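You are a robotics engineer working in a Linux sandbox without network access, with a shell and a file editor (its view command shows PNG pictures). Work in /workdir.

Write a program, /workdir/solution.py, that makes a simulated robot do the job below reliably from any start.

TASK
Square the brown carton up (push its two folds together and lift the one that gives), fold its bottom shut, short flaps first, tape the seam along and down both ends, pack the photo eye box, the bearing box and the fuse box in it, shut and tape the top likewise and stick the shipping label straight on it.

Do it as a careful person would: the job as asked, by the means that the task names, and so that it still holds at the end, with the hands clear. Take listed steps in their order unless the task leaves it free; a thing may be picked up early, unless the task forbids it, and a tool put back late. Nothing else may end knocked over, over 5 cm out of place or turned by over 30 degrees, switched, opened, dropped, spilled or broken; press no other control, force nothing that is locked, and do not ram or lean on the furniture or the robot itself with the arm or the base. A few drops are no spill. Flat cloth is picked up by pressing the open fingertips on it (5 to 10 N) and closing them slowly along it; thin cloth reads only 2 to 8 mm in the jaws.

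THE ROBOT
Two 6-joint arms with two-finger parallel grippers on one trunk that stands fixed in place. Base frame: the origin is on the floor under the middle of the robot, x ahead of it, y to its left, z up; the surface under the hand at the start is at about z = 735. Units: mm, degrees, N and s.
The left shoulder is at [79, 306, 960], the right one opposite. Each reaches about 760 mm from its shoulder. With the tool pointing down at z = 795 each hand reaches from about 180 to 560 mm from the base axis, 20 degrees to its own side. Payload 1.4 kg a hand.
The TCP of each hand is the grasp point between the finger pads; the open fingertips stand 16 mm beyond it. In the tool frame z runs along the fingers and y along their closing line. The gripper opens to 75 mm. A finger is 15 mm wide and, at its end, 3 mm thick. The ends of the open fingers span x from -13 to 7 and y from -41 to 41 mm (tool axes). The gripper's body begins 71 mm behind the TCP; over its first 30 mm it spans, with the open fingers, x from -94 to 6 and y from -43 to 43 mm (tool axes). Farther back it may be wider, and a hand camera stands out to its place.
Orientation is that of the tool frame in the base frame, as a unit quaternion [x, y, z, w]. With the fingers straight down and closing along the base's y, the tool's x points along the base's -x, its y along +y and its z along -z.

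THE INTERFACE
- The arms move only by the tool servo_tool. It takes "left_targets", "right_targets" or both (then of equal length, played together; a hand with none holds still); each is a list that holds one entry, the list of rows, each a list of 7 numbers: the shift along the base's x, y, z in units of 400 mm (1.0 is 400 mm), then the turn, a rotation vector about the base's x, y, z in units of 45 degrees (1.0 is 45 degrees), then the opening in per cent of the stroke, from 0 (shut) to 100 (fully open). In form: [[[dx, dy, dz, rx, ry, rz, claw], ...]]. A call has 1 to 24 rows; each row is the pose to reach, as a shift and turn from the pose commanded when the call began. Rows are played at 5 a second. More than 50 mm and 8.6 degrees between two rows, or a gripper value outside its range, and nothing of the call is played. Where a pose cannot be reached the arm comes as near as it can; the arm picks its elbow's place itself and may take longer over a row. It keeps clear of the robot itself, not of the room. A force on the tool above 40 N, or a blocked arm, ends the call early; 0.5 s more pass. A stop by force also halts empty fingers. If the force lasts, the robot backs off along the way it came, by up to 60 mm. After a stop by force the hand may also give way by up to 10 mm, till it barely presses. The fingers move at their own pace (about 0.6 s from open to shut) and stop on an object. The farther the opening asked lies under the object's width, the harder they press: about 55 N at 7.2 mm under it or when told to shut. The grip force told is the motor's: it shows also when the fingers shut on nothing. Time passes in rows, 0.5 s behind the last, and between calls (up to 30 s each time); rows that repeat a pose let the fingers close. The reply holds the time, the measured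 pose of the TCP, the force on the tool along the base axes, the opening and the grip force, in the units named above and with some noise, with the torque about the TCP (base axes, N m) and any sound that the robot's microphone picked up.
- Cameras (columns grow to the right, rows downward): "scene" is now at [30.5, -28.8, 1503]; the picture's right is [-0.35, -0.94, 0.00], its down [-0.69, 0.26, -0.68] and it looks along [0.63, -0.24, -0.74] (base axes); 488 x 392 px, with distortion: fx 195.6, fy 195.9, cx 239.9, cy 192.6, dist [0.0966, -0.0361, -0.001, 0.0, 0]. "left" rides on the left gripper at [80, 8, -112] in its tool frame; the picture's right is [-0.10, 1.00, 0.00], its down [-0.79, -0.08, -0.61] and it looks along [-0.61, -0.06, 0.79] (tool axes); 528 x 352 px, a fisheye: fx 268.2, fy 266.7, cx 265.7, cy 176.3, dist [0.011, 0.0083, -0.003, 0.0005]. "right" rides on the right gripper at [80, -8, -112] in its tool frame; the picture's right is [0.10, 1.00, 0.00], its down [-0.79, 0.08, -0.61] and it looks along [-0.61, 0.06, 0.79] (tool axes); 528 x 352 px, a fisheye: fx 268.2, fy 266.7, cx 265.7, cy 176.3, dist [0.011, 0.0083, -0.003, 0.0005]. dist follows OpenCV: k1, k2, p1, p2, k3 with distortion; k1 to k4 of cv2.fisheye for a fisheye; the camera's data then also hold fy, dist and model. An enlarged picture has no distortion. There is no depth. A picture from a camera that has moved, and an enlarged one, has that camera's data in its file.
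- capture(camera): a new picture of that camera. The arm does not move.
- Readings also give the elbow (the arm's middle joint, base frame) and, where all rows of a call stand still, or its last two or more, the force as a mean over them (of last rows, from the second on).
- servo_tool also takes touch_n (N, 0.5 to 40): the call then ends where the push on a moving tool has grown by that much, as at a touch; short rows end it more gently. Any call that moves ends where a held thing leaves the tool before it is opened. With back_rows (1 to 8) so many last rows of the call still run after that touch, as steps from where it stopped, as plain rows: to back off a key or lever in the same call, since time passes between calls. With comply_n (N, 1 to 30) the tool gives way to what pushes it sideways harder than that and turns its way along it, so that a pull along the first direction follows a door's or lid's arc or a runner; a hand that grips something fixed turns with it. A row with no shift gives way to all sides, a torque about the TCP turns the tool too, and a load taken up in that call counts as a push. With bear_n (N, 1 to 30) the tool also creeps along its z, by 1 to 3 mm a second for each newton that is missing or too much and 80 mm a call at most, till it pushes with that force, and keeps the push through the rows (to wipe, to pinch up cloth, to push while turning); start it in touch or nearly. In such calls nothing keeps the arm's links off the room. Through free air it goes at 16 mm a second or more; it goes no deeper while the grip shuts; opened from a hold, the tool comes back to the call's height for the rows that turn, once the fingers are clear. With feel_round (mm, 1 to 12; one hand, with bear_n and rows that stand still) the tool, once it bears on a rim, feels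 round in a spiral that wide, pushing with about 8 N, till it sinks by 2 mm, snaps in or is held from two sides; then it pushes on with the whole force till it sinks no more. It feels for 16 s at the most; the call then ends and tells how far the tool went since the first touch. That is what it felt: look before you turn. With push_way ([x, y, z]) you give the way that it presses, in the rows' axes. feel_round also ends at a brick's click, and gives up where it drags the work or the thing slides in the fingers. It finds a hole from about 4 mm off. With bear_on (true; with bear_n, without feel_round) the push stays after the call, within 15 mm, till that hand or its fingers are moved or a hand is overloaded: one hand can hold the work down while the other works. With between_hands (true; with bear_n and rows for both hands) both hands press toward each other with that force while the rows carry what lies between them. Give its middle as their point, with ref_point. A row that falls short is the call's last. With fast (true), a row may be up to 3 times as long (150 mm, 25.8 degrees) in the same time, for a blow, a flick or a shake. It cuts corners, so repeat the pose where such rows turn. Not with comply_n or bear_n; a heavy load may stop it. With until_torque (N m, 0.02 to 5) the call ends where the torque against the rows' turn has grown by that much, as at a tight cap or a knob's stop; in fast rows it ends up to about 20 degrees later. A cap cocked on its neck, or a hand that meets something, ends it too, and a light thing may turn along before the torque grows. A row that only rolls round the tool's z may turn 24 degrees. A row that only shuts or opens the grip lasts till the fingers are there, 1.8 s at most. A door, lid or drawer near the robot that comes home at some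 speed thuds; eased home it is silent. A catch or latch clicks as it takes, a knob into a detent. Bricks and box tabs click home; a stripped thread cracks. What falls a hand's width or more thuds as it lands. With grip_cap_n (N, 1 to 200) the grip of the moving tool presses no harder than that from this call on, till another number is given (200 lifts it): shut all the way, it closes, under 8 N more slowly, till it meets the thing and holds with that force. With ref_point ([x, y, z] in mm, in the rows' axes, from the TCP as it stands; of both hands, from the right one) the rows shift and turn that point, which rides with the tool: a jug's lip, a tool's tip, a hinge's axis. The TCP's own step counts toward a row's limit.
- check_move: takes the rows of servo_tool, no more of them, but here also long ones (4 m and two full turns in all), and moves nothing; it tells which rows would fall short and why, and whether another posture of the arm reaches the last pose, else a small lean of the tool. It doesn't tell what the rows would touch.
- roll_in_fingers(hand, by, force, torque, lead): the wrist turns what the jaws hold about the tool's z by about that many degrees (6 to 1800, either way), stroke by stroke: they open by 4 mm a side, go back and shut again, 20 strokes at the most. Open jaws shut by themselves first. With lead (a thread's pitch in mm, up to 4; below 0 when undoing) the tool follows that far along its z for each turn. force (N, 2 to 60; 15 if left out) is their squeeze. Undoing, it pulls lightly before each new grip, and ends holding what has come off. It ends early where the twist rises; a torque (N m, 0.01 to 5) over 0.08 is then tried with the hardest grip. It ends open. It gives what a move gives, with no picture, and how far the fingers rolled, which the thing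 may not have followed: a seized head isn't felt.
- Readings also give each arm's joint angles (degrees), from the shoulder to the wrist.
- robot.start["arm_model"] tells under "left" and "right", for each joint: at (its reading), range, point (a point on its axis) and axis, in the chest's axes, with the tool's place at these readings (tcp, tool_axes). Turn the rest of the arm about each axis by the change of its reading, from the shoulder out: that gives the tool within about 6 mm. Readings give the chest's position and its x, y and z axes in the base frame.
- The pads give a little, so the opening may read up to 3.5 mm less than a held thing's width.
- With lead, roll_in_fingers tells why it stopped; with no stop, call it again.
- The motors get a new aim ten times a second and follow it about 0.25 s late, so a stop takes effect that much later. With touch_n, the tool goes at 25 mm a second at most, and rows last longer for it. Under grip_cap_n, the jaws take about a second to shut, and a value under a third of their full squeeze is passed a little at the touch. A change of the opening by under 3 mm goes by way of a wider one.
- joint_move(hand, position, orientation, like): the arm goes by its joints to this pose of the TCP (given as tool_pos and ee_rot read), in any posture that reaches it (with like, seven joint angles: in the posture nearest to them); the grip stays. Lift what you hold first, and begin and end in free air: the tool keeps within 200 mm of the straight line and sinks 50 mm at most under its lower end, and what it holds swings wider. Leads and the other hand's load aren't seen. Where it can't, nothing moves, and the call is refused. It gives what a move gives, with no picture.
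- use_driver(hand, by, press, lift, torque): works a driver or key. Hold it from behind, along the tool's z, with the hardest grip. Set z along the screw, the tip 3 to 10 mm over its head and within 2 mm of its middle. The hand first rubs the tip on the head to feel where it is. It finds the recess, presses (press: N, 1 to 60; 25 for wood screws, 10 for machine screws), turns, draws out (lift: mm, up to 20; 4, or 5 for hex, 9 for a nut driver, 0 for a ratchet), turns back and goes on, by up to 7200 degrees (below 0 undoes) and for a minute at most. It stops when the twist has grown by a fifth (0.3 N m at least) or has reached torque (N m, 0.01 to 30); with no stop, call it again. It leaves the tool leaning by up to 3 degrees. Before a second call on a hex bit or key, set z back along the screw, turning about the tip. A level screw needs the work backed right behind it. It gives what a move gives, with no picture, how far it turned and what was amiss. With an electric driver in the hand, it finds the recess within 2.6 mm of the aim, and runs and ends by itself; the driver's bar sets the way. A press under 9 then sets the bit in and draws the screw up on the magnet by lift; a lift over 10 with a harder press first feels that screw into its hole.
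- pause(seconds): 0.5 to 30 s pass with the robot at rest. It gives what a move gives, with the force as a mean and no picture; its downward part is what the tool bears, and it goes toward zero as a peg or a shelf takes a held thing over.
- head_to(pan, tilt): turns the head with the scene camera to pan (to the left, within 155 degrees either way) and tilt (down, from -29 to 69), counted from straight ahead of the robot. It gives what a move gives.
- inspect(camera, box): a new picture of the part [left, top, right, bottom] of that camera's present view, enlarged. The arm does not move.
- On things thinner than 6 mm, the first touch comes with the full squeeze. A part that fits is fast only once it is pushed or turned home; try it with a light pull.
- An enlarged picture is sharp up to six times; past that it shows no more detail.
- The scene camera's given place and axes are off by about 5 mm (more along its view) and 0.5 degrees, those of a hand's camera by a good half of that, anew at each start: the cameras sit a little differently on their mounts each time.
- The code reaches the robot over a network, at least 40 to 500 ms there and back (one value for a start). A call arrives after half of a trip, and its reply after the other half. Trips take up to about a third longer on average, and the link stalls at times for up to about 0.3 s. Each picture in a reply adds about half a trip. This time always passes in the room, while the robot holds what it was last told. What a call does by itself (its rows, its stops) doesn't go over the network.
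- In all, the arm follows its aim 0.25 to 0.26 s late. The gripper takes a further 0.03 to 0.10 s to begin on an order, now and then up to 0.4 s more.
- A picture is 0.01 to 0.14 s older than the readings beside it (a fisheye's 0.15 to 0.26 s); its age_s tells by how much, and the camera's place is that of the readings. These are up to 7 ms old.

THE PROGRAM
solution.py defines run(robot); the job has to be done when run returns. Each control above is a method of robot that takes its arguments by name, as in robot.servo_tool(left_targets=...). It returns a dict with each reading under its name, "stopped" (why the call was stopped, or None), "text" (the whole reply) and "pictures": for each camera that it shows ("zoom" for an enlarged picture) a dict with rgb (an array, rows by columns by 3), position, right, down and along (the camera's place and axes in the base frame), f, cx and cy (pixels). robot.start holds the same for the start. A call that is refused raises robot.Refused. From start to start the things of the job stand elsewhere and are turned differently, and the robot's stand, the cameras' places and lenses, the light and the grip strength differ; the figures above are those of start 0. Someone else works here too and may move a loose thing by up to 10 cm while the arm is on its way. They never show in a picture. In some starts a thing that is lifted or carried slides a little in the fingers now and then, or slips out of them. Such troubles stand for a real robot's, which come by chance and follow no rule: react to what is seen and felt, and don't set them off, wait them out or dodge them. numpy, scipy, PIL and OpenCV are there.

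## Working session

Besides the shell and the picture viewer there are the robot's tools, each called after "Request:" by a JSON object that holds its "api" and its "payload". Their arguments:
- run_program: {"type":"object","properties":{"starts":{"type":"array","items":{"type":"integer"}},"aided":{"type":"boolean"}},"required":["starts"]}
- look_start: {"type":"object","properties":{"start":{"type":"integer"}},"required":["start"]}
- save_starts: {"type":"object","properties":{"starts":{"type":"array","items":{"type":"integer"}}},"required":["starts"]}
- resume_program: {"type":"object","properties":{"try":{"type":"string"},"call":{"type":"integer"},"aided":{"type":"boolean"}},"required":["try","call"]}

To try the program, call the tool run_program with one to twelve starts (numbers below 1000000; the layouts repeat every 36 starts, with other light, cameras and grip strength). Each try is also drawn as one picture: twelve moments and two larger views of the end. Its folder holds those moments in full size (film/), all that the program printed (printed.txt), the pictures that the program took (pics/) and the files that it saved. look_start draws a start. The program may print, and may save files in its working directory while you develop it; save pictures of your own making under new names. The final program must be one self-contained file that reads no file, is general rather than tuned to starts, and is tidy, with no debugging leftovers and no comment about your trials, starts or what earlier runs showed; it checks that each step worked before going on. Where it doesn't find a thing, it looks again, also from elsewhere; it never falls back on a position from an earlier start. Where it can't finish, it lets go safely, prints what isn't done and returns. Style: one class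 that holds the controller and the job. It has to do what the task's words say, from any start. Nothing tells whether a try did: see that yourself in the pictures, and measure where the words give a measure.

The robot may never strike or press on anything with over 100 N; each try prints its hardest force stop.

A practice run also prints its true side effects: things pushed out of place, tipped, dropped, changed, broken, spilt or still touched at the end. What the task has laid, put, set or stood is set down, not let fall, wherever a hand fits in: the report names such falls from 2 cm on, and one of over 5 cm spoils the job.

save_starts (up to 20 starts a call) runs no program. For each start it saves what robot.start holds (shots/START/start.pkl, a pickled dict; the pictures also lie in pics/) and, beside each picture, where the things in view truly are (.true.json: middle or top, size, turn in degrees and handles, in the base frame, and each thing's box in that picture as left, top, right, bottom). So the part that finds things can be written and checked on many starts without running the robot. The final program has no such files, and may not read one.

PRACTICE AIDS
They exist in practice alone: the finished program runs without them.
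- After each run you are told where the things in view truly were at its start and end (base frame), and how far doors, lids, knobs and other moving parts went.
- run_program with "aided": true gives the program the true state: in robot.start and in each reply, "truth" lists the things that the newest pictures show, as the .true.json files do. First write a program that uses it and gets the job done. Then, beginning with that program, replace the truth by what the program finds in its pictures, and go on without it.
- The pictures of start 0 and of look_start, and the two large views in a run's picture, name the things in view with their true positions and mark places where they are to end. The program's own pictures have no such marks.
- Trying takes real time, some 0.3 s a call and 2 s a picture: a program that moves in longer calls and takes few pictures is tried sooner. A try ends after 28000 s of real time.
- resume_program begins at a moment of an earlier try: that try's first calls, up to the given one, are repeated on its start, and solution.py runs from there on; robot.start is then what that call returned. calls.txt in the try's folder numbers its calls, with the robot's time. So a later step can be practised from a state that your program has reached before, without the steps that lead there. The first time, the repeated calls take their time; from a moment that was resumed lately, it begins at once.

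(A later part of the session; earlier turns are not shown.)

Request:
{"api": "run_program", "payload": {"starts": [28,30,25,3,12,11,19,27,4,8,16,34], "aided": true}}

```text
start 28: the program ran to its end; ended at 619 s after 256 calls; force stops 0; side effects: none; picture: runs/042_start28/film.png
truly, at the start (base frame, mm): brown carton middle [411.0, -125.0, 737.0], turned -90.0 degrees; photo eye box middle [493.0, 99.0, 754.0], turned -95.0 degrees; brown carton inside top [366.0, -125.0, 813.0], turned -90.0 degrees; bearing box middle [540.0, 239.0, 750.0], turned 59.0 degrees; fuse box middle [364.0, 247.0, 748.0], turned 115.0 degrees; shipping label middle [586.0, 125.0, 810.0], turned -90.0 degrees; brown carton left bottom flap middle [326.0, -90.0, 743.0], turned to 0.0 degrees (shut 90.0, open 0.0); brown carton front bottom flap middle [322.0, -125.0, 737.0], turned to 0.0 degrees (shut 90.0, open 0.0); brown carton left wall middle [411.0, -90.0, 743.0], turned to 2.0 degrees (shut 90.0, open 0.0); brown carton back bottom flap middle [322.0, -275.0, 746.0], turned to 0.0 degrees (shut 90.0, open 0.0); brown carton left top flap middle [496.0, -90.0, 743.0], turned to 0.0 degrees (shut 90.0, open 0.0); brown carton back wall middle [411.0, -275.0, 746.0], turned to 178.0 degrees (shut 90.0, open 0.0); brown carton front top flap middle [500.0, -125.0, 737.0], turned to 0.0 degrees (shut 90.0, open 0.0); brown carton back top flap middle [500.0, -275.0, 746.0], turned to 0.0 degrees (shut 90.0, open 0.0); label feeder middle [612.0, 125.0, 772.0], turned -90.0 degrees
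truly, at the end (base frame, mm): brown carton middle [387.0, 6.0, 861.0], turned -168.0 degrees; photo eye box middle [497.0, 112.0, 754.0], turned -96.0 degrees; brown carton inside top [403.0, -69.0, 906.0], turned -168.0 degrees; bearing box middle [540.0, 239.0, 750.0], turned 59.0 degrees; fuse box middle [364.0, 247.0, 748.0], turned 115.0 degrees; shipping label middle [586.0, 125.0, 810.0], turned -90.0 degrees
truly, parts that move: brown carton left bottom flap turns from 90 (shut) to 0 (open) degrees: 0 at the start, 0 to 154.8 on the way, 92.8 at the end; brown carton front bottom flap turns from 90 (shut) to 0 (open) degrees: 0 at the start, -1.5 to 90.4 on the way, 90.3 at the end; brown carton left wall turns from 90 (shut) to 0 (open) degrees: 2 at the start, 2 to 135 on the way, 87.5 at the end; brown carton back bottom flap turns from 90 (shut) to 0 (open) degrees: 0 at the start, -1.5 to 90.5 on the way, 90.4 at the end; brown carton left top flap turns from 90 (shut) to 0 (open) degrees: 0 at the start, 0 to 6 on the way, 1 at the end; brown carton back wall turns from 90 (shut) to 0 (open) degrees: 178 at the start, 45 to 178 on the way, 92.5 at the end; brown carton front top flap turns from 90 (shut) to 0 (open) degrees: 0 at the start, -5.2 to 1.7 on the way, 0.6 at the end; brown carton back top flap turns from 90 (shut) to 0 (open) degrees: 0 at the start, -2.7 to 2.4 on the way, -1.4 at the end
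Stopped: the long flaps do not shut. Not done: fold the long flaps and tape the seam of the bottom; lay it on end; set it upright; bring it within reach; pack the photo eye box; pack the bearing box; pack the fuse box; fold the short flaps of the top; fold the long flaps and tape the seam of the top; lay the label on; press the label on

start 30: the program ran to its end; ended at 1126 s after 421 calls; force stops 0; side effects: none; picture: runs/042_start30/film.png
truly, at the start (base frame, mm): brown carton middle [511.0, -175.0, 737.0], turned -90.0 degrees; photo eye box middle [393.0, 127.0, 754.0], turned -2.0 degrees; brown carton inside top [466.0, -175.0, 813.0], turned -90.0 degrees; bearing box middle [473.0, 216.0, 750.0], turned -81.0 degrees; fuse box middle [506.0, 34.0, 748.0], turned -103.0 degrees; shipping label middle [686.0, 75.0, 810.0], turned -90.0 degrees; brown carton left bottom flap middle [426.0, -140.0, 743.0], turned to 0.0 degrees (shut 90.0, open 0.0); brown carton front bottom flap middle [422.0, -175.0, 737.0], turned to 0.0 degrees (shut 90.0, open 0.0); brown carton left wall middle [511.0, -140.0, 743.0], turned to 2.0 degrees (shut 90.0, open 0.0); brown carton back bottom flap middle [422.0, -325.0, 746.0], turned to 0.0 degrees (shut 90.0, open 0.0); brown carton back wall middle [511.0, -325.0, 746.0], turned to 178.0 degrees (shut 90.0, open 0.0); brown carton left top flap middle [596.0, -140.0, 743.0], turned to 0.0 degrees (shut 90.0, open 0.0); brown carton front top flap middle [600.0, -175.0, 737.0], turned to 0.0 degrees (shut 90.0, open 0.0); brown carton back top flap middle [600.0, -325.0, 746.0], turned to 0.0 degrees (shut 90.0, open 0.0)
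truly, at the end (base frame, mm): brown carton middle [447.0, 42.0, 787.0], turned 6.0 degrees; fuse box middle [492.0, -61.0, 754.0], turned 6.0 degrees; shipping label middle [460.0, -62.0, 840.0], turned -83.0 degrees
truly, parts that move: brown carton left bottom flap turns from 90 (shut) to 0 (open) degrees: 0 at the start, 0 to 154.7 on the way, 89.7 at the end; brown carton front bottom flap turns from 90 (shut) to 0 (open) degrees: 0 at the start, -0.6 to 90.4 on the way, 90 at the end; brown carton left wall turns from 90 (shut) to 0 (open) degrees: 2 at the start, 2 to 135 on the way, 87.5 at the end; brown carton back bottom flap turns from 90 (shut) to 0 (open) degrees: 0 at the start, -0.6 to 90.4 on the way, 90 at the end; brown carton back wall turns from 90 (shut) to 0 (open) degrees: 178 at the start, 45 to 178 on the way, 92.5 at the end; brown carton left top flap turns from 90 (shut) to 0 (open) degrees: 0 at the start, -0.1 to 154.6 on the way, 93.1 at the end; brown carton front top flap turns from 90 (shut) to 0 (open) degrees: 0 at the start, -1.5 to 90.4 on the way, 90.3 at the end; brown carton back top flap turns from 90 (shut) to 0 (open) degrees: 0 at the start, -2.5 to 90.4 on the way, 90.2 at the end

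start 25: the program ran to its end; ended at 963 s after 401 calls; force stops 0; side effects: none; picture: runs/042_start25/film.png
truly, at the start (base frame, mm): brown carton middle [337.0, -215.0, 737.0], turned -75.0 degrees; photo eye box middle [271.0, -4.0, 754.0], turned -93.0 degrees; brown carton inside top [294.0, -227.0, 813.0], turned -75.0 degrees; bearing box middle [435.0, -9.0, 750.0], turned -81.0 degrees; fuse box middle [394.0, 181.0, 748.0], turned -23.0 degrees; shipping label middle [562.0, 113.0, 810.0], turned -102.0 degrees; brown carton left wall middle [328.0, -181.0, 743.0], turned to 2.0 degrees (shut 90.0, open 0.0); brown carton left bottom flap middle [246.0, -203.0, 743.0], turned to 0.0 degrees (shut 90.0, open 0.0); brown carton front bottom flap middle [251.0, -238.0, 737.0], turned to 0.0 degrees (shut 90.0, open 0.0); brown carton left top flap middle [410.0, -159.0, 743.0], turned to 0.0 degrees (shut 90.0, open 0.0); brown carton back wall middle [375.0, -360.0, 746.0], turned to 178.0 degrees (shut 90.0, open 0.0); brown carton front top flap middle [423.0, -192.0, 737.0], turned to 0.0 degrees (shut 90.0, open 0.0); brown carton back bottom flap middle [289.0, -383.0, 746.0], turned to 0.0 degrees (shut 90.0, open 0.0); brown carton back top flap middle [461.0, -337.0, 746.0], turned to 0.0 degrees (shut 90.0, open 0.0); red tape gun middle [442.0, -557.0, 764.0], turned 15.0 degrees; label feeder middle [587.0, 108.0, 772.0], turned -102.0 degrees
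truly, at the end (base frame, mm): brown carton middle [370.0, 16.0, 787.0], turned 16.0 degrees; fuse box middle [441.0, -79.0, 768.0], turned 15.0 degrees; shipping label middle [400.0, -87.0, 840.0], turned -74.0 degrees
truly, parts that move: brown carton left wall turns from 90 (shut) to 0 (open) degrees: 2 at the start, 2 to 135 on the way, 87.4 at the end; brown carton left bottom flap turns from 90 (shut) to 0 (open) degrees: 0 at the start, 0 to 154.7 on the way, 89.7 at the end; brown carton front bottom flap turns from 90 (shut) to 0 (open) degrees: 0 at the start, 0 to 90.4 on the way, 90 at the end; brown carton left top flap turns from 90 (shut) to 0 (open) degrees: 0 at the start, 0 to 156 on the way, 94.5 at the end; brown carton back wall turns from 90 (shut) to 0 (open) degrees: 178 at the start, 45 to 178 on the way, 92.6 at the end; brown carton front top flap turns from 90 (shut) to 0 (open) degrees: 0 at the start, -3.9 to 90.4 on the way, 90.4 at the end; brown carton back bottom flap turns from 90 (shut) to 0 (open) degrees: 0 at the start, -0.5 to 90.4 on the way, 90 at the end; brown carton back top flap turns from 90 (shut) to 0 (open) degrees: 0 at the start, -0.2 to 90.4 on the way, 90.2 at the end

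start 3: the program ran to its end; ended at 1123 s after 435 calls; force stops 1, the hardest at 40 N; side effects: none; picture: runs/042_start3/film.png
truly, at the start (base frame, mm): brown carton middle [487.0, -222.0, 737.0], turned -78.0 degrees; photo eye box middle [314.0, -3.0, 754.0], turned -90.0 degrees; brown carton inside top [443.0, -231.0, 813.0], turned -78.0 degrees; bearing box middle [404.0, -13.0, 750.0], turned -138.0 degrees; fuse box middle [547.0, 15.0, 748.0], turned 91.0 degrees; shipping label middle [638.0, -34.0, 810.0], turned -92.0 degrees; brown carton left bottom flap middle [397.0, -205.0, 743.0], turned to 0.0 degrees (shut 90.0, open 0.0); brown carton front bottom flap middle [400.0, -240.0, 737.0], turned to 0.0 degrees (shut 90.0, open 0.0); brown carton left wall middle [480.0, -188.0, 743.0], turned to 2.0 degrees (shut 90.0, open 0.0); brown carton back bottom flap middle [430.0, -387.0, 746.0], turned to 0.0 degrees (shut 90.0, open 0.0); brown carton back wall middle [517.0, -369.0, 746.0], turned to 178.0 degrees (shut 90.0, open 0.0); brown carton left top flap middle [563.0, -171.0, 743.0], turned to 0.0 degrees (shut 90.0, open 0.0); brown carton front top flap middle [574.0, -204.0, 737.0], turned to 0.0 degrees (shut 90.0, open 0.0); label feeder middle [664.0, -35.0, 772.0], turned -92.0 degrees; brown carton back top flap middle [604.0, -351.0, 746.0], turned to 0.0 degrees (shut 90.0, open 0.0)
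truly, at the end (base frame, mm): brown carton middle [381.0, 25.0, 787.0], turned 9.0 degrees; brown carton inside top [393.0, -51.0, 743.0], turned 9.0 degrees; bearing box middle [397.0, -77.0, 753.0], turned -82.0 degrees; fuse box middle [447.0, -72.0, 770.0], turned -172.0 degrees; shipping label middle [638.0, -34.0, 810.0], turned -92.0 degrees
truly, parts that move: brown carton left bottom flap turns from 90 (shut) to 0 (open) degrees: 0 at the start, 0 to 153.8 on the way, 89.7 at the end; brown carton front bottom flap turns from 90 (shut) to 0 (open) degrees: 0 at the start, 0 to 90.4 on the way, 90 at the end; brown carton left wall turns from 90 (shut) to 0 (open) degrees: 2 at the start, 2 to 135 on the way, 87.4 at the end; brown carton back bottom flap turns from 90 (shut) to 0 (open) degrees: 0 at the start, -0.4 to 90.4 on the way, 90 at the end; brown carton back wall turns from 90 (shut) to 0 (open) degrees: 178 at the start, 45 to 178 on the way, 92.6 at the end; brown carton left top flap turns from 90 (shut) to 0 (open) degrees: 0 at the start, 0 to 154.4 on the way, 92.1 at the end; brown carton front top flap turns from 90 (shut) to 0 (open) degrees: 0 at the start, -2.2 to 90.4 on the way, 53.2 at the end; brown carton back top flap turns from 90 (shut) to 0 (open) degrees: 0 at the start, -1.4 to 90.4 on the way, 53.2 at the end
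Stopped: stopped in row 12 (right hand): the force on the tool passed its limit at 40 N (the readings are from after the stop); the commanded pose is now the measured one. Not done: fold the long flaps and tape the seam of the top; lay the label on; press the label on

start 12: the program ran to its end; ended at 846 s after 316 calls; force stops 0; side effects: none; picture: runs/042_start12/film.png
truly, at the start (base frame, mm): brown carton middle [414.0, -122.0, 737.0], turned -64.0 degrees; photo eye box middle [414.0, 97.0, 754.0], turned 81.0 degrees; brown carton inside top [374.0, -142.0, 813.0], turned -64.0 degrees; bearing box middle [511.0, 66.0, 750.0], turned 27.0 degrees; fuse box middle [587.0, 240.0, 748.0], turned -88.0 degrees; shipping label middle [624.0, 86.0, 810.0], turned -107.0 degrees; brown carton left bottom flap middle [322.0, -128.0, 743.0], turned to 0.0 degrees (shut 90.0, open 0.0); brown carton front bottom flap middle [334.0, -162.0, 737.0], turned to 0.0 degrees (shut 90.0, open 0.0); brown carton left wall middle [398.0, -91.0, 743.0], turned to 2.0 degrees (shut 90.0, open 0.0); brown carton left top flap middle [474.0, -53.0, 743.0], turned to 0.0 degrees (shut 90.0, open 0.0); brown carton back bottom flap middle [401.0, -296.0, 746.0], turned to 0.0 degrees (shut 90.0, open 0.0); brown carton front top flap middle [493.0, -83.0, 737.0], turned to 0.0 degrees (shut 90.0, open 0.0); brown carton back wall middle [480.0, -257.0, 746.0], turned to 178.0 degrees (shut 90.0, open 0.0); brown carton back top flap middle [560.0, -217.0, 746.0], turned to 0.0 degrees (shut 90.0, open 0.0); label feeder middle [649.0, 79.0, 772.0], turned -107.0 degrees
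truly, at the end (base frame, mm): brown carton middle [425.0, -176.0, 787.0], turned -178.0 degrees; photo eye box middle [418.0, -66.0, 761.0], turned 2.0 degrees; brown carton inside top [423.0, -99.0, 743.0], turned -178.0 degrees; bearing box middle [383.0, 114.0, 750.0], turned -105.0 degrees; fuse box middle [587.0, 240.0, 748.0], turned -88.0 degrees; shipping label middle [624.0, 86.0, 810.0], turned -107.0 degrees
truly, parts that move: brown carton left bottom flap turns from 90 (shut) to 0 (open) degrees: 0 at the start, 0 to 154.5 on the way, 90 at the end; brown carton front bottom flap turns from 90 (shut) to 0 (open) degrees: 0 at the start, 0 to 90.4 on the way, 90.3 at the end; brown carton left wall turns from 90 (shut) to 0 (open) degrees: 2 at the start, 2 to 135 on the way, 87.5 at the end; brown carton left top flap turns from 90 (shut) to 0 (open) degrees: 0 at the start, 0 to 0.6 on the way, 0.5 at the end; brown carton back bottom flap turns from 90 (shut) to 0 (open) degrees: 0 at the start, -0.9 to 90.4 on the way, 90.2 at the end; brown carton front top flap turns from 90 (shut) to 0 (open) degrees: 0 at the start, 0 to 2.7 on the way, 1.1 at the end; brown carton back wall turns from 90 (shut) to 0 (open) degrees: 178 at the start, 45 to 178 on the way, 92.5 at the end; brown carton back top flap turns from 90 (shut) to 0 (open) degrees: 0 at the start, -2.4 to 1.3 on the way, -0.9 at the end
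Stopped: a pose was out of reach. Not done: pack the bearing box; pack the fuse box; fold the short flaps of the top; fold the long flaps and tape the seam of the top; lay the label on; press the label on

start 11: the program ran to its end; ended at 383 s after 201 calls; force stops 0; side effects: none; picture: runs/042_start11/film.png
truly, at the start (base frame, mm): brown carton middle [370.0, -177.0, 737.0], turned -83.0 degrees; photo eye box middle [385.0, 137.0, 754.0], turned -153.0 degrees; brown carton inside top [325.0, -182.0, 813.0], turned -83.0 degrees; bearing box middle [571.0, -79.0, 750.0], turned -49.0 degrees; fuse box middle [414.0, 38.0, 748.0], turned 56.0 degrees; shipping label middle [564.0, 47.0, 810.0], turned -98.0 degrees; brown carton front bottom flap middle [282.0, -187.0, 737.0], turned to 0.0 degrees (shut 90.0, open 0.0); brown carton left bottom flap middle [281.0, -151.0, 743.0], turned to 0.0 degrees (shut 90.0, open 0.0); brown carton back bottom flap middle [299.0, -336.0, 746.0], turned to 0.0 degrees (shut 90.0, open 0.0); brown carton left wall middle [366.0, -142.0, 743.0], turned to 2.0 degrees (shut 90.0, open 0.0); brown carton back wall middle [387.0, -325.0, 746.0], turned to 178.0 degrees (shut 90.0, open 0.0); brown carton front top flap middle [458.0, -166.0, 737.0], turned to 0.0 degrees (shut 90.0, open 0.0); brown carton left top flap middle [450.0, -132.0, 743.0], turned to 0.0 degrees (shut 90.0, open 0.0); brown carton back top flap middle [475.0, -315.0, 746.0], turned to 0.0 degrees (shut 90.0, open 0.0)
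truly, at the end (base frame, mm): brown carton middle [370.0, -177.0, 737.0], turned -83.0 degrees; photo eye box middle [388.0, 135.0, 754.0], turned -154.0 degrees; brown carton inside top [325.0, -182.0, 813.0], turned -83.0 degrees; bearing box middle [353.0, 200.0, 750.0], turned -14.0 degrees; fuse box middle [580.0, 204.0, 748.0], turned 165.0 degrees; shipping label middle [564.0, 47.0, 810.0], turned -98.0 degrees; brown carton right bottom flap middle [307.0, -370.0, 739.0], turned to -0.0 degrees (shut 90.0, open 0.0); brown carton back bottom flap middle [299.0, -336.0, 746.0], turned to 0.0 degrees (shut 90.0, open 0.0)
truly, parts that move: brown carton front bottom flap turns from 90 (shut) to 0 (open) degrees: 0 at the start, 0 to 0 on the way, 0 at the end; brown carton left bottom flap turns from 90 (shut) to 0 (open) degrees: 0 at the start, 0 to 0 on the way, 0 at the end; brown carton back bottom flap turns from 90 (shut) to 0 (open) degrees: 0 at the start, 0 to 0 on the way, 0 at the end; brown carton left wall turns from 90 (shut) to 0 (open) degrees: 2 at the start, 2 to 2 on the way, 2 at the end; brown carton back wall turns from 90 (shut) to 0 (open) degrees: 178 at the start, 178 to 178 on the way, 178 at the end; brown carton front top flap turns from 90 (shut) to 0 (open) degrees: 0 at the start, 0 to 0 on the way, 0 at the end; brown carton left top flap turns from 90 (shut) to 0 (open) degrees: 0 at the start, 0 to 0 on the way, 0 at the end; brown carton back top flap turns from 90 (shut) to 0 (open) degrees: 0 at the start, 0 to 0 on the way, 0 at the end
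Stopped: the hand did not get round the photo eye box. Not done: square the carton up; stand it bottom up; fold the short flaps of the bottom; fold the long flaps and tape the seam of the bottom; lay it on end; set it upright; bring it within reach; pack the photo eye box; pack the bearing box; pack the fuse box; fold the short flaps of the top; fold the long flaps and tape the seam of the top; lay the label on; press the label on

start 19: the program ran to its end; ended at 1470 s after 591 calls; force stops 0; side effects: bearing box was let fall 2 cm into its place; picture: runs/042_start19/film.png
truly, at the start (base frame, mm): brown carton middle [478.0, -260.0, 737.0], turned 13.0 degrees; photo eye box middle [410.0, 181.0, 754.0], turned 29.0 degrees; brown carton inside top [488.0, -304.0, 813.0], turned 13.0 degrees; bearing box middle [590.0, 278.0, 750.0], turned -66.0 degrees; fuse box middle [510.0, 47.0, 748.0], turned 91.0 degrees; shipping label middle [607.0, 51.0, 810.0], turned -104.0 degrees; brown carton left top flap middle [425.0, -185.0, 743.0], turned to 0.0 degrees (shut 90.0, open 0.0); brown carton left wall middle [444.0, -268.0, 743.0], turned to 2.0 degrees (shut 90.0, open 0.0); brown carton front top flap middle [458.0, -174.0, 737.0], turned to 0.0 degrees (shut 90.0, open 0.0); brown carton left bottom flap middle [463.0, -351.0, 743.0], turned to 0.0 degrees (shut 90.0, open 0.0); brown carton front bottom flap middle [498.0, -347.0, 737.0], turned to 0.0 degrees (shut 90.0, open 0.0); brown carton back top flap middle [604.0, -140.0, 746.0], turned to 0.0 degrees (shut 90.0, open 0.0); brown carton back wall middle [624.0, -227.0, 746.0], turned to 178.0 degrees (shut 90.0, open 0.0); brown carton back bottom flap middle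 [644.0, -313.0, 746.0], turned to 0.0 degrees (shut 90.0, open 0.0); brown carton right top flap middle [639.0, -136.0, 739.0], turned to -0.0 degrees (shut 90.0, open 0.0)
truly, at the end (base frame, mm): brown carton middle [450.0, -64.0, 787.0], turned 1.0 degrees; fuse box middle [497.0, -169.0, 769.0], turned 1.0 degrees; shipping label middle [452.0, -107.0, 840.0], turned -89.0 degrees
truly, parts that move: brown carton left top flap turns from 90 (shut) to 0 (open) degrees: 0 at the start, 0 to 155.5 on the way, 92.2 at the end; brown carton left wall turns from 90 (shut) to 0 (open) degrees: 2 at the start, 2 to 135 on the way, 87.5 at the end; brown carton front top flap turns from 90 (shut) to 0 (open) degrees: 0 at the start, -1.6 to 90.4 on the way, 90.4 at the end; brown carton left bottom flap turns from 90 (shut) to 0 (open) degrees: 0 at the start, 0 to 156.9 on the way, 89.7 at the end; brown carton front bottom flap turns from 90 (shut) to 0 (open) degrees: 0 at the start, 0 to 90.3 on the way, 90 at the end; brown carton back top flap turns from 90 (shut) to 0 (open) degrees: 0 at the start, -7 to 90.4 on the way, 90.1 at the end; brown carton back wall turns from 90 (shut) to 0 (open) degrees: 178 at the start, 45 to 178 on the way, 92.5 at the end; brown carton back bottom flap turns from 90 (shut) to 0 (open) degrees: 0 at the start, -0.1 to 90.4 on the way, 90 at the end

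start 27: the program ran to its end; ended at 921 s after 427 calls; force stops 1, the hardest at 47 N; side effects: fuse pack was dropped, not set down; fuse box was let fall 21 cm into its place; picture: runs/042_start27/film.png
truly, at the start (base frame, mm): brown carton middle [432.0, -274.0, 737.0], turned -119.0 degrees; photo eye box middle [357.0, -40.0, 754.0], turned 31.0 degrees; brown carton inside top [393.0, -252.0, 813.0], turned -119.0 degrees; bearing box middle [600.0, -176.0, 750.0], turned -123.0 degrees; fuse box middle [335.0, 65.0, 748.0], turned -19.0 degrees; shipping label middle [463.0, 0.0, 810.0], turned -87.0 degrees; brown carton back bottom flap middle [281.0, -361.0, 746.0], turned to 0.0 degrees (shut 90.0, open 0.0); brown carton front bottom flap middle [354.0, -230.0, 737.0], turned to 0.0 degrees (shut 90.0, open 0.0); brown carton back wall middle [358.0, -404.0, 746.0], turned to 178.0 degrees (shut 90.0, open 0.0); brown carton left bottom flap middle [375.0, -201.0, 743.0], turned to 0.0 degrees (shut 90.0, open 0.0); brown carton left wall middle [449.0, -243.0, 743.0], turned to 2.0 degrees (shut 90.0, open 0.0); brown carton back top flap middle [436.0, -448.0, 746.0], turned to 0.0 degrees (shut 90.0, open 0.0); brown carton front top flap middle [509.0, -317.0, 737.0], turned to 0.0 degrees (shut 90.0, open 0.0); brown carton left top flap middle [523.0, -285.0, 743.0], turned to 0.0 degrees (shut 90.0, open 0.0); label feeder middle [489.0, 2.0, 772.0], turned -87.0 degrees; red tape gun middle [411.0, -658.0, 764.0], turned -3.0 degrees
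truly, at the end (base frame, mm): brown carton middle [302.0, -63.0, 787.0], turned 2.0 degrees; photo eye box middle [302.0, -107.0, 761.0], turned 3.0 degrees; brown carton inside top [305.0, -140.0, 743.0], turned 2.0 degrees; bearing box middle [283.0, -181.0, 756.0], turned -179.0 degrees; fuse box middle [513.0, 85.0, 755.0], turned -5.0 degrees; shipping label middle [464.0, 0.0, 810.0], turned -87.0 degrees; brown carton back top flap middle [312.0, -217.0, 876.0], turned to -1.2 degrees (shut 90.0, open 0.0); brown carton left top flap middle [198.0, -144.0, 872.0], turned to 3.0 degrees (shut 90.0, open 0.0); brown carton back wall middle [312.0, -216.0, 787.0], turned to 91.8 degrees (shut 90.0, open 0.0); brown carton left wall middle [196.0, -144.0, 787.0], turned to 88.2 degrees (shut 90.0, open 0.0)
truly, parts that move: brown carton back bottom flap turns from 90 (shut) to 0 (open) degrees: 0 at the start, -0.6 to 90.4 on the way, 90 at the end; brown carton front bottom flap turns from 90 (shut) to 0 (open) degrees: 0 at the start, -0.8 to 90.4 on the way, 90.2 at the end; brown carton back wall turns from 90 (shut) to 0 (open) degrees: 178 at the start, 45 to 178 on the way, 91.8 at the end; brown carton left bottom flap turns from 90 (shut) to 0 (open) degrees: 0 at the start, 0 to 152.4 on the way, 89.9 at the end; brown carton left wall turns from 90 (shut) to 0 (open) degrees: 2 at the start, 2 to 135 on the way, 88.2 at the end; brown carton back top flap turns from 90 (shut) to 0 (open) degrees: 0 at the start, -10.6 to 2.4 on the way, -1.2 at the end; brown carton front top flap turns from 90 (shut) to 0 (open) degrees: 0 at the start, -1.1 to 2.2 on the way, 0.9 at the end; brown carton left top flap turns from 90 (shut) to 0 (open) degrees: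 0 at the start, 0 to 16.4 on the way, 3 at the end
Stopped: not found: fuse box. Not done: pack the fuse box; fold the short flaps of the top; fold the long flaps and tape the seam of the top; lay the label on; press the label on

start 4: the program ran to its end; ended at 742 s after 305 calls; force stops 0; side effects: none; picture: runs/042_start4/film.png
truly, at the start (base frame, mm): brown carton middle [483.0, -238.0, 737.0], turned -92.0 degrees; photo eye box middle [459.0, -36.0, 754.0], turned 130.0 degrees; brown carton inside top [438.0, -236.0, 813.0], turned -92.0 degrees; bearing box middle [617.0, 7.0, 750.0], turned -5.0 degrees; fuse box middle [641.0, 113.0, 748.0], turned 56.0 degrees; shipping label middle [745.0, -105.0, 810.0], turned -71.0 degrees; brown carton front bottom flap middle [394.0, -234.0, 737.0], turned to 0.0 degrees (shut 90.0, open 0.0); brown carton back bottom flap middle [388.0, -384.0, 746.0], turned to 0.0 degrees (shut 90.0, open 0.0); brown carton left bottom flap middle [399.0, -200.0, 743.0], turned to 0.0 degrees (shut 90.0, open 0.0); brown carton left wall middle [484.0, -203.0, 743.0], turned to 2.0 degrees (shut 90.0, open 0.0); brown carton back wall middle [477.0, -388.0, 746.0], turned to 178.0 degrees (shut 90.0, open 0.0); brown carton front top flap middle [572.0, -241.0, 737.0], turned to 0.0 degrees (shut 90.0, open 0.0); brown carton left top flap middle [569.0, -206.0, 743.0], turned to 0.0 degrees (shut 90.0, open 0.0); brown carton back top flap middle [566.0, -391.0, 746.0], turned to 0.0 degrees (shut 90.0, open 0.0)
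truly, at the end (base frame, mm): brown carton middle [510.0, -130.0, 861.0], turned 162.0 degrees; photo eye box middle [625.0, 250.0, 754.0], turned 165.0 degrees; brown carton inside top [486.0, -203.0, 906.0], turned 162.0 degrees; bearing box middle [705.0, 213.0, 750.0], turned -12.0 degrees; fuse box middle [641.0, 113.0, 748.0], turned 56.0 degrees; shipping label middle [745.0, -105.0, 810.0], turned -71.0 degrees
truly, parts that move: brown carton front bottom flap turns from 90 (shut) to 0 (open) degrees: 0 at the start, -0.8 to 90.4 on the way, 53.3 at the end; brown carton back bottom flap turns from 90 (shut) to 0 (open) degrees: 0 at the start, -1 to 90.4 on the way, 53.3 at the end; brown carton left bottom flap turns from 90 (shut) to 0 (open) degrees: 0 at the start, 0 to 154.4 on the way, 93.1 at the end; brown carton left wall turns from 90 (shut) to 0 (open) degrees: 2 at the start, 2 to 135 on the way, 87.5 at the end; brown carton back wall turns from 90 (shut) to 0 (open) degrees: 178 at the start, 45 to 178 on the way, 92.5 at the end; brown carton front top flap turns from 90 (shut) to 0 (open) degrees: 0 at the start, -1 to 1.3 on the way, -0.3 at the end; brown carton left top flap turns from 90 (shut) to 0 (open) degrees: 0 at the start, 0 to 0.8 on the way, 0.7 at the end; brown carton back top flap turns from 90 (shut) to 0 (open) degrees: 0 at the start, -0.2 to 2 on the way, 1.8 at the end
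Stopped: the right hand has no way there. Not done: fold the long flaps and tape the seam of the bottom; lay it on end; set it upright; bring it within reach; pack the photo eye box; pack the bearing box; pack the fuse box; fold the short flaps of the top; fold the long flaps and tape the seam of the top; lay the label on; press the label on

start 8: the program ran to its end; ended at 953 s after 394 calls; force stops 0; side effects: none; picture: runs/042_start8/film.png
truly, at the start (base frame, mm): brown carton middle [326.0, -247.0, 737.0], turned -104.0 degrees; photo eye box middle [265.0, 48.0, 754.0], turned -20.0 degrees; brown carton inside top [283.0, -236.0, 813.0], turned -104.0 degrees; bearing box middle [407.0, 243.0, 750.0], turned 147.0 degrees; fuse box middle [385.0, 72.0, 748.0], turned 4.0 degrees; shipping label middle [557.0, 89.0, 810.0], turned -69.0 degrees; brown carton left wall middle [335.0, -213.0, 743.0], turned to 2.0 degrees (shut 90.0, open 0.0); brown carton left bottom flap middle [253.0, -192.0, 743.0], turned to 0.0 degrees (shut 90.0, open 0.0); brown carton left top flap middle [417.0, -235.0, 743.0], turned to 0.0 degrees (shut 90.0, open 0.0); brown carton front bottom flap middle [240.0, -225.0, 737.0], turned to 0.0 degrees (shut 90.0, open 0.0); brown carton front top flap middle [412.0, -270.0, 737.0], turned to 0.0 degrees (shut 90.0, open 0.0); brown carton back wall middle [289.0, -393.0, 746.0], turned to 178.0 degrees (shut 90.0, open 0.0); brown carton back bottom flap middle [203.0, -370.0, 746.0], turned to 0.0 degrees (shut 90.0, open 0.0); brown carton back top flap middle [375.0, -415.0, 746.0], turned to 0.0 degrees (shut 90.0, open 0.0); carton leaflet middle [656.0, -249.0, 868.0], turned -90.0 degrees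; red tape gun middle [451.0, -537.0, 764.0], turned 0.0 degrees
truly, at the end (base frame, mm): brown carton middle [373.0, 5.0, 787.0], turned 17.0 degrees; fuse box middle [440.0, -88.0, 755.0], turned 16.0 degrees; shipping label middle [401.0, -100.0, 840.0], turned -73.0 degrees
truly, parts that move: brown carton left wall turns from 90 (shut) to 0 (open) degrees: 2 at the start, 2 to 135 on the way, 89.1 at the end; brown carton left bottom flap turns from 90 (shut) to 0 (open) degrees: 0 at the start, 0 to 157.2 on the way, 89.7 at the end; brown carton left top flap turns from 90 (shut) to 0 (open) degrees: 0 at the start, 0 to 155.3 on the way, 93.9 at the end; brown carton front bottom flap turns from 90 (shut) to 0 (open) degrees: 0 at the start, -0.4 to 90.6 on the way, 90 at the end; brown carton front top flap turns from 90 (shut) to 0 (open) degrees: 0 at the start, -4.1 to 90.5 on the way, 90.4 at the end; brown carton back wall turns from 90 (shut) to 0 (open) degrees: 178 at the start, 45 to 178 on the way, 90.9 at the end; brown carton back bottom flap turns from 90 (shut) to 0 (open) degrees: 0 at the start, 0 to 90.7 on the way, 90 at the end; brown carton back top flap turns from 90 (shut) to 0 (open) degrees: 0 at the start, -0.1 to 90.6 on the way, 90.4 at the end

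start 16: the program ran to its end; ended at 1132 s after 451 calls; force stops 0; side effects: none; picture: runs/042_start16/film.png
truly, at the start (base frame, mm): brown carton middle [361.0, -275.0, 737.0], turned -90.0 degrees; photo eye box middle [262.0, -6.0, 754.0], turned 115.0 degrees; brown carton inside top [316.0, -275.0, 813.0], turned -90.0 degrees; bearing box middle [524.0, -127.0, 750.0], turned 85.0 degrees; fuse box middle [412.0, 126.0, 748.0], turned -152.0 degrees; shipping label middle [536.0, -25.0, 810.0], turned -90.0 degrees; brown carton left bottom flap middle [276.0, -240.0, 743.0], turned to 0.0 degrees (shut 90.0, open 0.0); brown carton front bottom flap middle [272.0, -275.0, 737.0], turned to 0.0 degrees (shut 90.0, open 0.0); brown carton left wall middle [361.0, -240.0, 743.0], turned to 2.0 degrees (shut 90.0, open 0.0); brown carton back bottom flap middle [272.0, -425.0, 746.0], turned to 0.0 degrees (shut 90.0, open 0.0); brown carton left top flap middle [446.0, -240.0, 743.0], turned to 0.0 degrees (shut 90.0, open 0.0); brown carton front top flap middle [450.0, -275.0, 737.0], turned to 0.0 degrees (shut 90.0, open 0.0); brown carton back wall middle [361.0, -425.0, 746.0], turned to 178.0 degrees (shut 90.0, open 0.0); brown carton back top flap middle [450.0, -425.0, 746.0], turned to 0.0 degrees (shut 90.0, open 0.0); label feeder middle [562.0, -25.0, 772.0], turned -90.0 degrees
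truly, at the end (base frame, mm): brown carton middle [300.0, 99.0, 787.0], turned 36.0 degrees; brown carton inside top [345.0, 36.0, 743.0], turned 36.0 degrees; fuse box middle [389.0, 31.0, 755.0], turned -144.0 degrees; shipping label middle [354.0, 4.0, 840.0], turned -57.0 degrees; red tape gun middle [387.0, -695.0, 764.0], turned 9.0 degrees
truly, parts that move: brown carton left bottom flap turns from 90 (shut) to 0 (open) degrees: 0 at the start, 0 to 155.1 on the way, 89.7 at the end; brown carton front bottom flap turns from 90 (shut) to 0 (open) degrees: 0 at the start, 0 to 90.7 on the way, 90 at the end; brown carton left wall turns from 90 (shut) to 0 (open) degrees: 2 at the start, 2 to 135 on the way, 89.1 at the end; brown carton back bottom flap turns from 90 (shut) to 0 (open) degrees: 0 at the start, -0.8 to 90.9 on the way, 90 at the end; brown carton left top flap turns from 90 (shut) to 0 (open) degrees: 0 at the start, -1.5 to 156.8 on the way, 94.3 at the end; brown carton front top flap turns from 90 (shut) to 0 (open) degrees: 0 at the start, -3.9 to 90.5 on the way, 90.5 at the end; brown carton back wall turns from 90 (shut) to 0 (open) degrees: 178 at the start, 45 to 178 on the way, 90.9 at the end; brown carton back top flap turns from 90 (shut) to 0 (open) degrees: 0 at the start, -9.3 to 90.7 on the way, 90.4 at the end

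start 34: the program ran to its end; ended at 596 s after 242 calls; force stops 0; side effects: none; picture: runs/042_start34/film.png
truly, at the start (base frame, mm): photo eye box middle [428.0, -16.0, 754.0], turned 96.0 degrees; brown carton inside top [490.0, -225.0, 813.0], turned -105.0 degrees; bearing box middle [478.0, 148.0, 750.0], turned -20.0 degrees; fuse box middle [516.0, 15.0, 748.0], turned -83.0 degrees; shipping label middle [745.0, -81.0, 810.0], turned -57.0 degrees; brown carton back bottom flap middle [408.0, -358.0, 746.0], turned to 0.0 degrees (shut 90.0, open 0.0); brown carton front bottom flap middle [447.0, -213.0, 737.0], turned to 0.0 degrees (shut 90.0, open 0.0); brown carton left bottom flap middle [460.0, -180.0, 743.0], turned to 0.0 degrees (shut 90.0, open 0.0); brown carton right bottom flap middle [402.0, -393.0, 739.0], turned to -0.0 degrees (shut 90.0, open 0.0); brown carton back wall middle [494.0, -381.0, 746.0], turned to 178.0 degrees (shut 90.0, open 0.0); brown carton left wall middle [542.0, -203.0, 743.0], turned to 2.0 degrees (shut 90.0, open 0.0); brown carton back top flap middle [579.0, -405.0, 746.0], turned to 0.0 degrees (shut 90.0, open 0.0); brown carton left top flap middle [624.0, -225.0, 743.0], turned to 0.0 degrees (shut 90.0, open 0.0); brown carton front top flap middle [618.0, -260.0, 737.0], turned to 0.0 degrees (shut 90.0, open 0.0)
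truly, at the end (base frame, mm): brown carton middle [493.0, 8.0, 862.0], turned 96.0 degrees; photo eye box middle [565.0, 220.0, 754.0], turned 134.0 degrees; brown carton inside top [415.0, 0.0, 904.0], turned 96.0 degrees; bearing box middle [479.0, 149.0, 750.0], turned -19.0 degrees; fuse box middle [644.0, 139.0, 748.0], turned -20.0 degrees; shipping label middle [745.0, -81.0, 810.0], turned -57.0 degrees
truly, parts that move: brown carton back bottom flap turns from 90 (shut) to 0 (open) degrees: 0 at the start, -0.4 to 90.4 on the way, 90.2 at the end; brown carton front bottom flap turns from 90 (shut) to 0 (open) degrees: 0 at the start, -0.5 to 90.4 on the way, 90.3 at the end; brown carton left bottom flap turns from 90 (shut) to 0 (open) degrees: 0 at the start, 0 to 155.6 on the way, 93.4 at the end; brown carton right bottom flap turns from 90 (shut) to 0 (open) degrees: -0 at the start, -0 to 157.8 on the way, 90.9 at the end; brown carton back wall turns from 90 (shut) to 0 (open) degrees: 178 at the start, 45 to 178 on the way, 92.6 at the end; brown carton left wall turns from 90 (shut) to 0 (open) degrees: 2 at the start, 2 to 135 on the way, 87.4 at the end; brown carton back top flap turns from 90 (shut) to 0 (open) degrees: 0 at the start, 0 to 1.2 on the way, 0.1 at the end; brown carton left top flap turns from 90 (shut) to 0 (open) degrees: 0 at the start, -2.7 to 0.6 on the way, -1.2 at the end
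Stopped: the left hand has no way there. Not done: fold the long flaps and tape the seam of the bottom; lay it on end; set it upright; bring it within reach; pack the photo eye box; pack the bearing box; pack the fuse box; fold the short flaps of the top; fold the long flaps and tape the seam of the top; lay the label on; press the label on
```

```bash
cd /workdir && ls && wc -l src/* && cat lg.sh mk.sh && ls -d */ | head -50
```

```text
L.py
__pycache__
a1.py
a10.py
a2.py
a3.py
a4.py
a5.py
a6.py
a7.py
a8.py
a8b.py
a9.py
c1.py
c2.py
c3.py
c4.py
c5.py
c6.py
c7.py
c8.py
cams.pkl
dev.py
dry.py
e1.py
e2.py
e3.py
e4.py
ed.py
hand.pkl
harness.py
kin.py
kin0.py
last.sh
layouts.pkl
lg.sh
lib0.py
lib1.py
lib2.py
lib2_.py
lib3.py
mk.sh
mk_old.sh
mont.py
p1.py
p2.py
p3.py
pics
runs
shots
sim.py
smoke.py
solution.py
src
src_039
src_040
start0
sum.py
t.py
t1.py
t2.py
t3.py
t4.py
tb.py
v
vis0.py
x1.py
x_hold.py
   158 src/a_geo.py
   186 src/b_see.py
   145 src/c_shapes.py
   437 src/d_ways.py
   280 src/e_arms.py
   224 src/f_look.py
   385 src/g_job.py
   135 src/h_pack.py
  1950 total
#!/bin/bash
# lg.sh try from to [width]: compact log
awk -v a=${2:-0} -v b=${3:-99999} '$1+0>=a && $1+0<=b' runs/$1/log.txt | grep -v -E 'match_carton|fit_arm' | sed -E 's/ (bearing|fuse bo|photo e|shippin)\[[^ ]+ [^ ]+ [^ ]+//g; s/ F\[-?0\. +-?0\. +-?0\.\]//g; s/\.( |\])/\1/g; s/ +/ /g; s/\[ /[/g; s/follow: //; s/ \(the readings.*//; s/ [a-z]{3}=-?[01]\b//g' | cut -c1-${4:-170}
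#!/bin/bash
# mk.sh [upto] [try call]  -> development build;  mk.sh final -> clean build
if [ "$1" = final ]; then cat src/*.py > solution.py; exit; fi
R=None; [ -n "$2" ] && R="('$2', $3)"
(echo "import os; os.environ['OPENBLAS_NUM_THREADS']='1'"; cat src/*.py; echo "UPTO, RESUME = ${1:-99}, $R"; cat harness.py; [ -n "$X" ] && cat $X) > solution.py; python -m py_compile solution.py && echo built
__pycache__/
pics/
runs/
shots/
src/
src_039/
src_040/
start0/
v/
```

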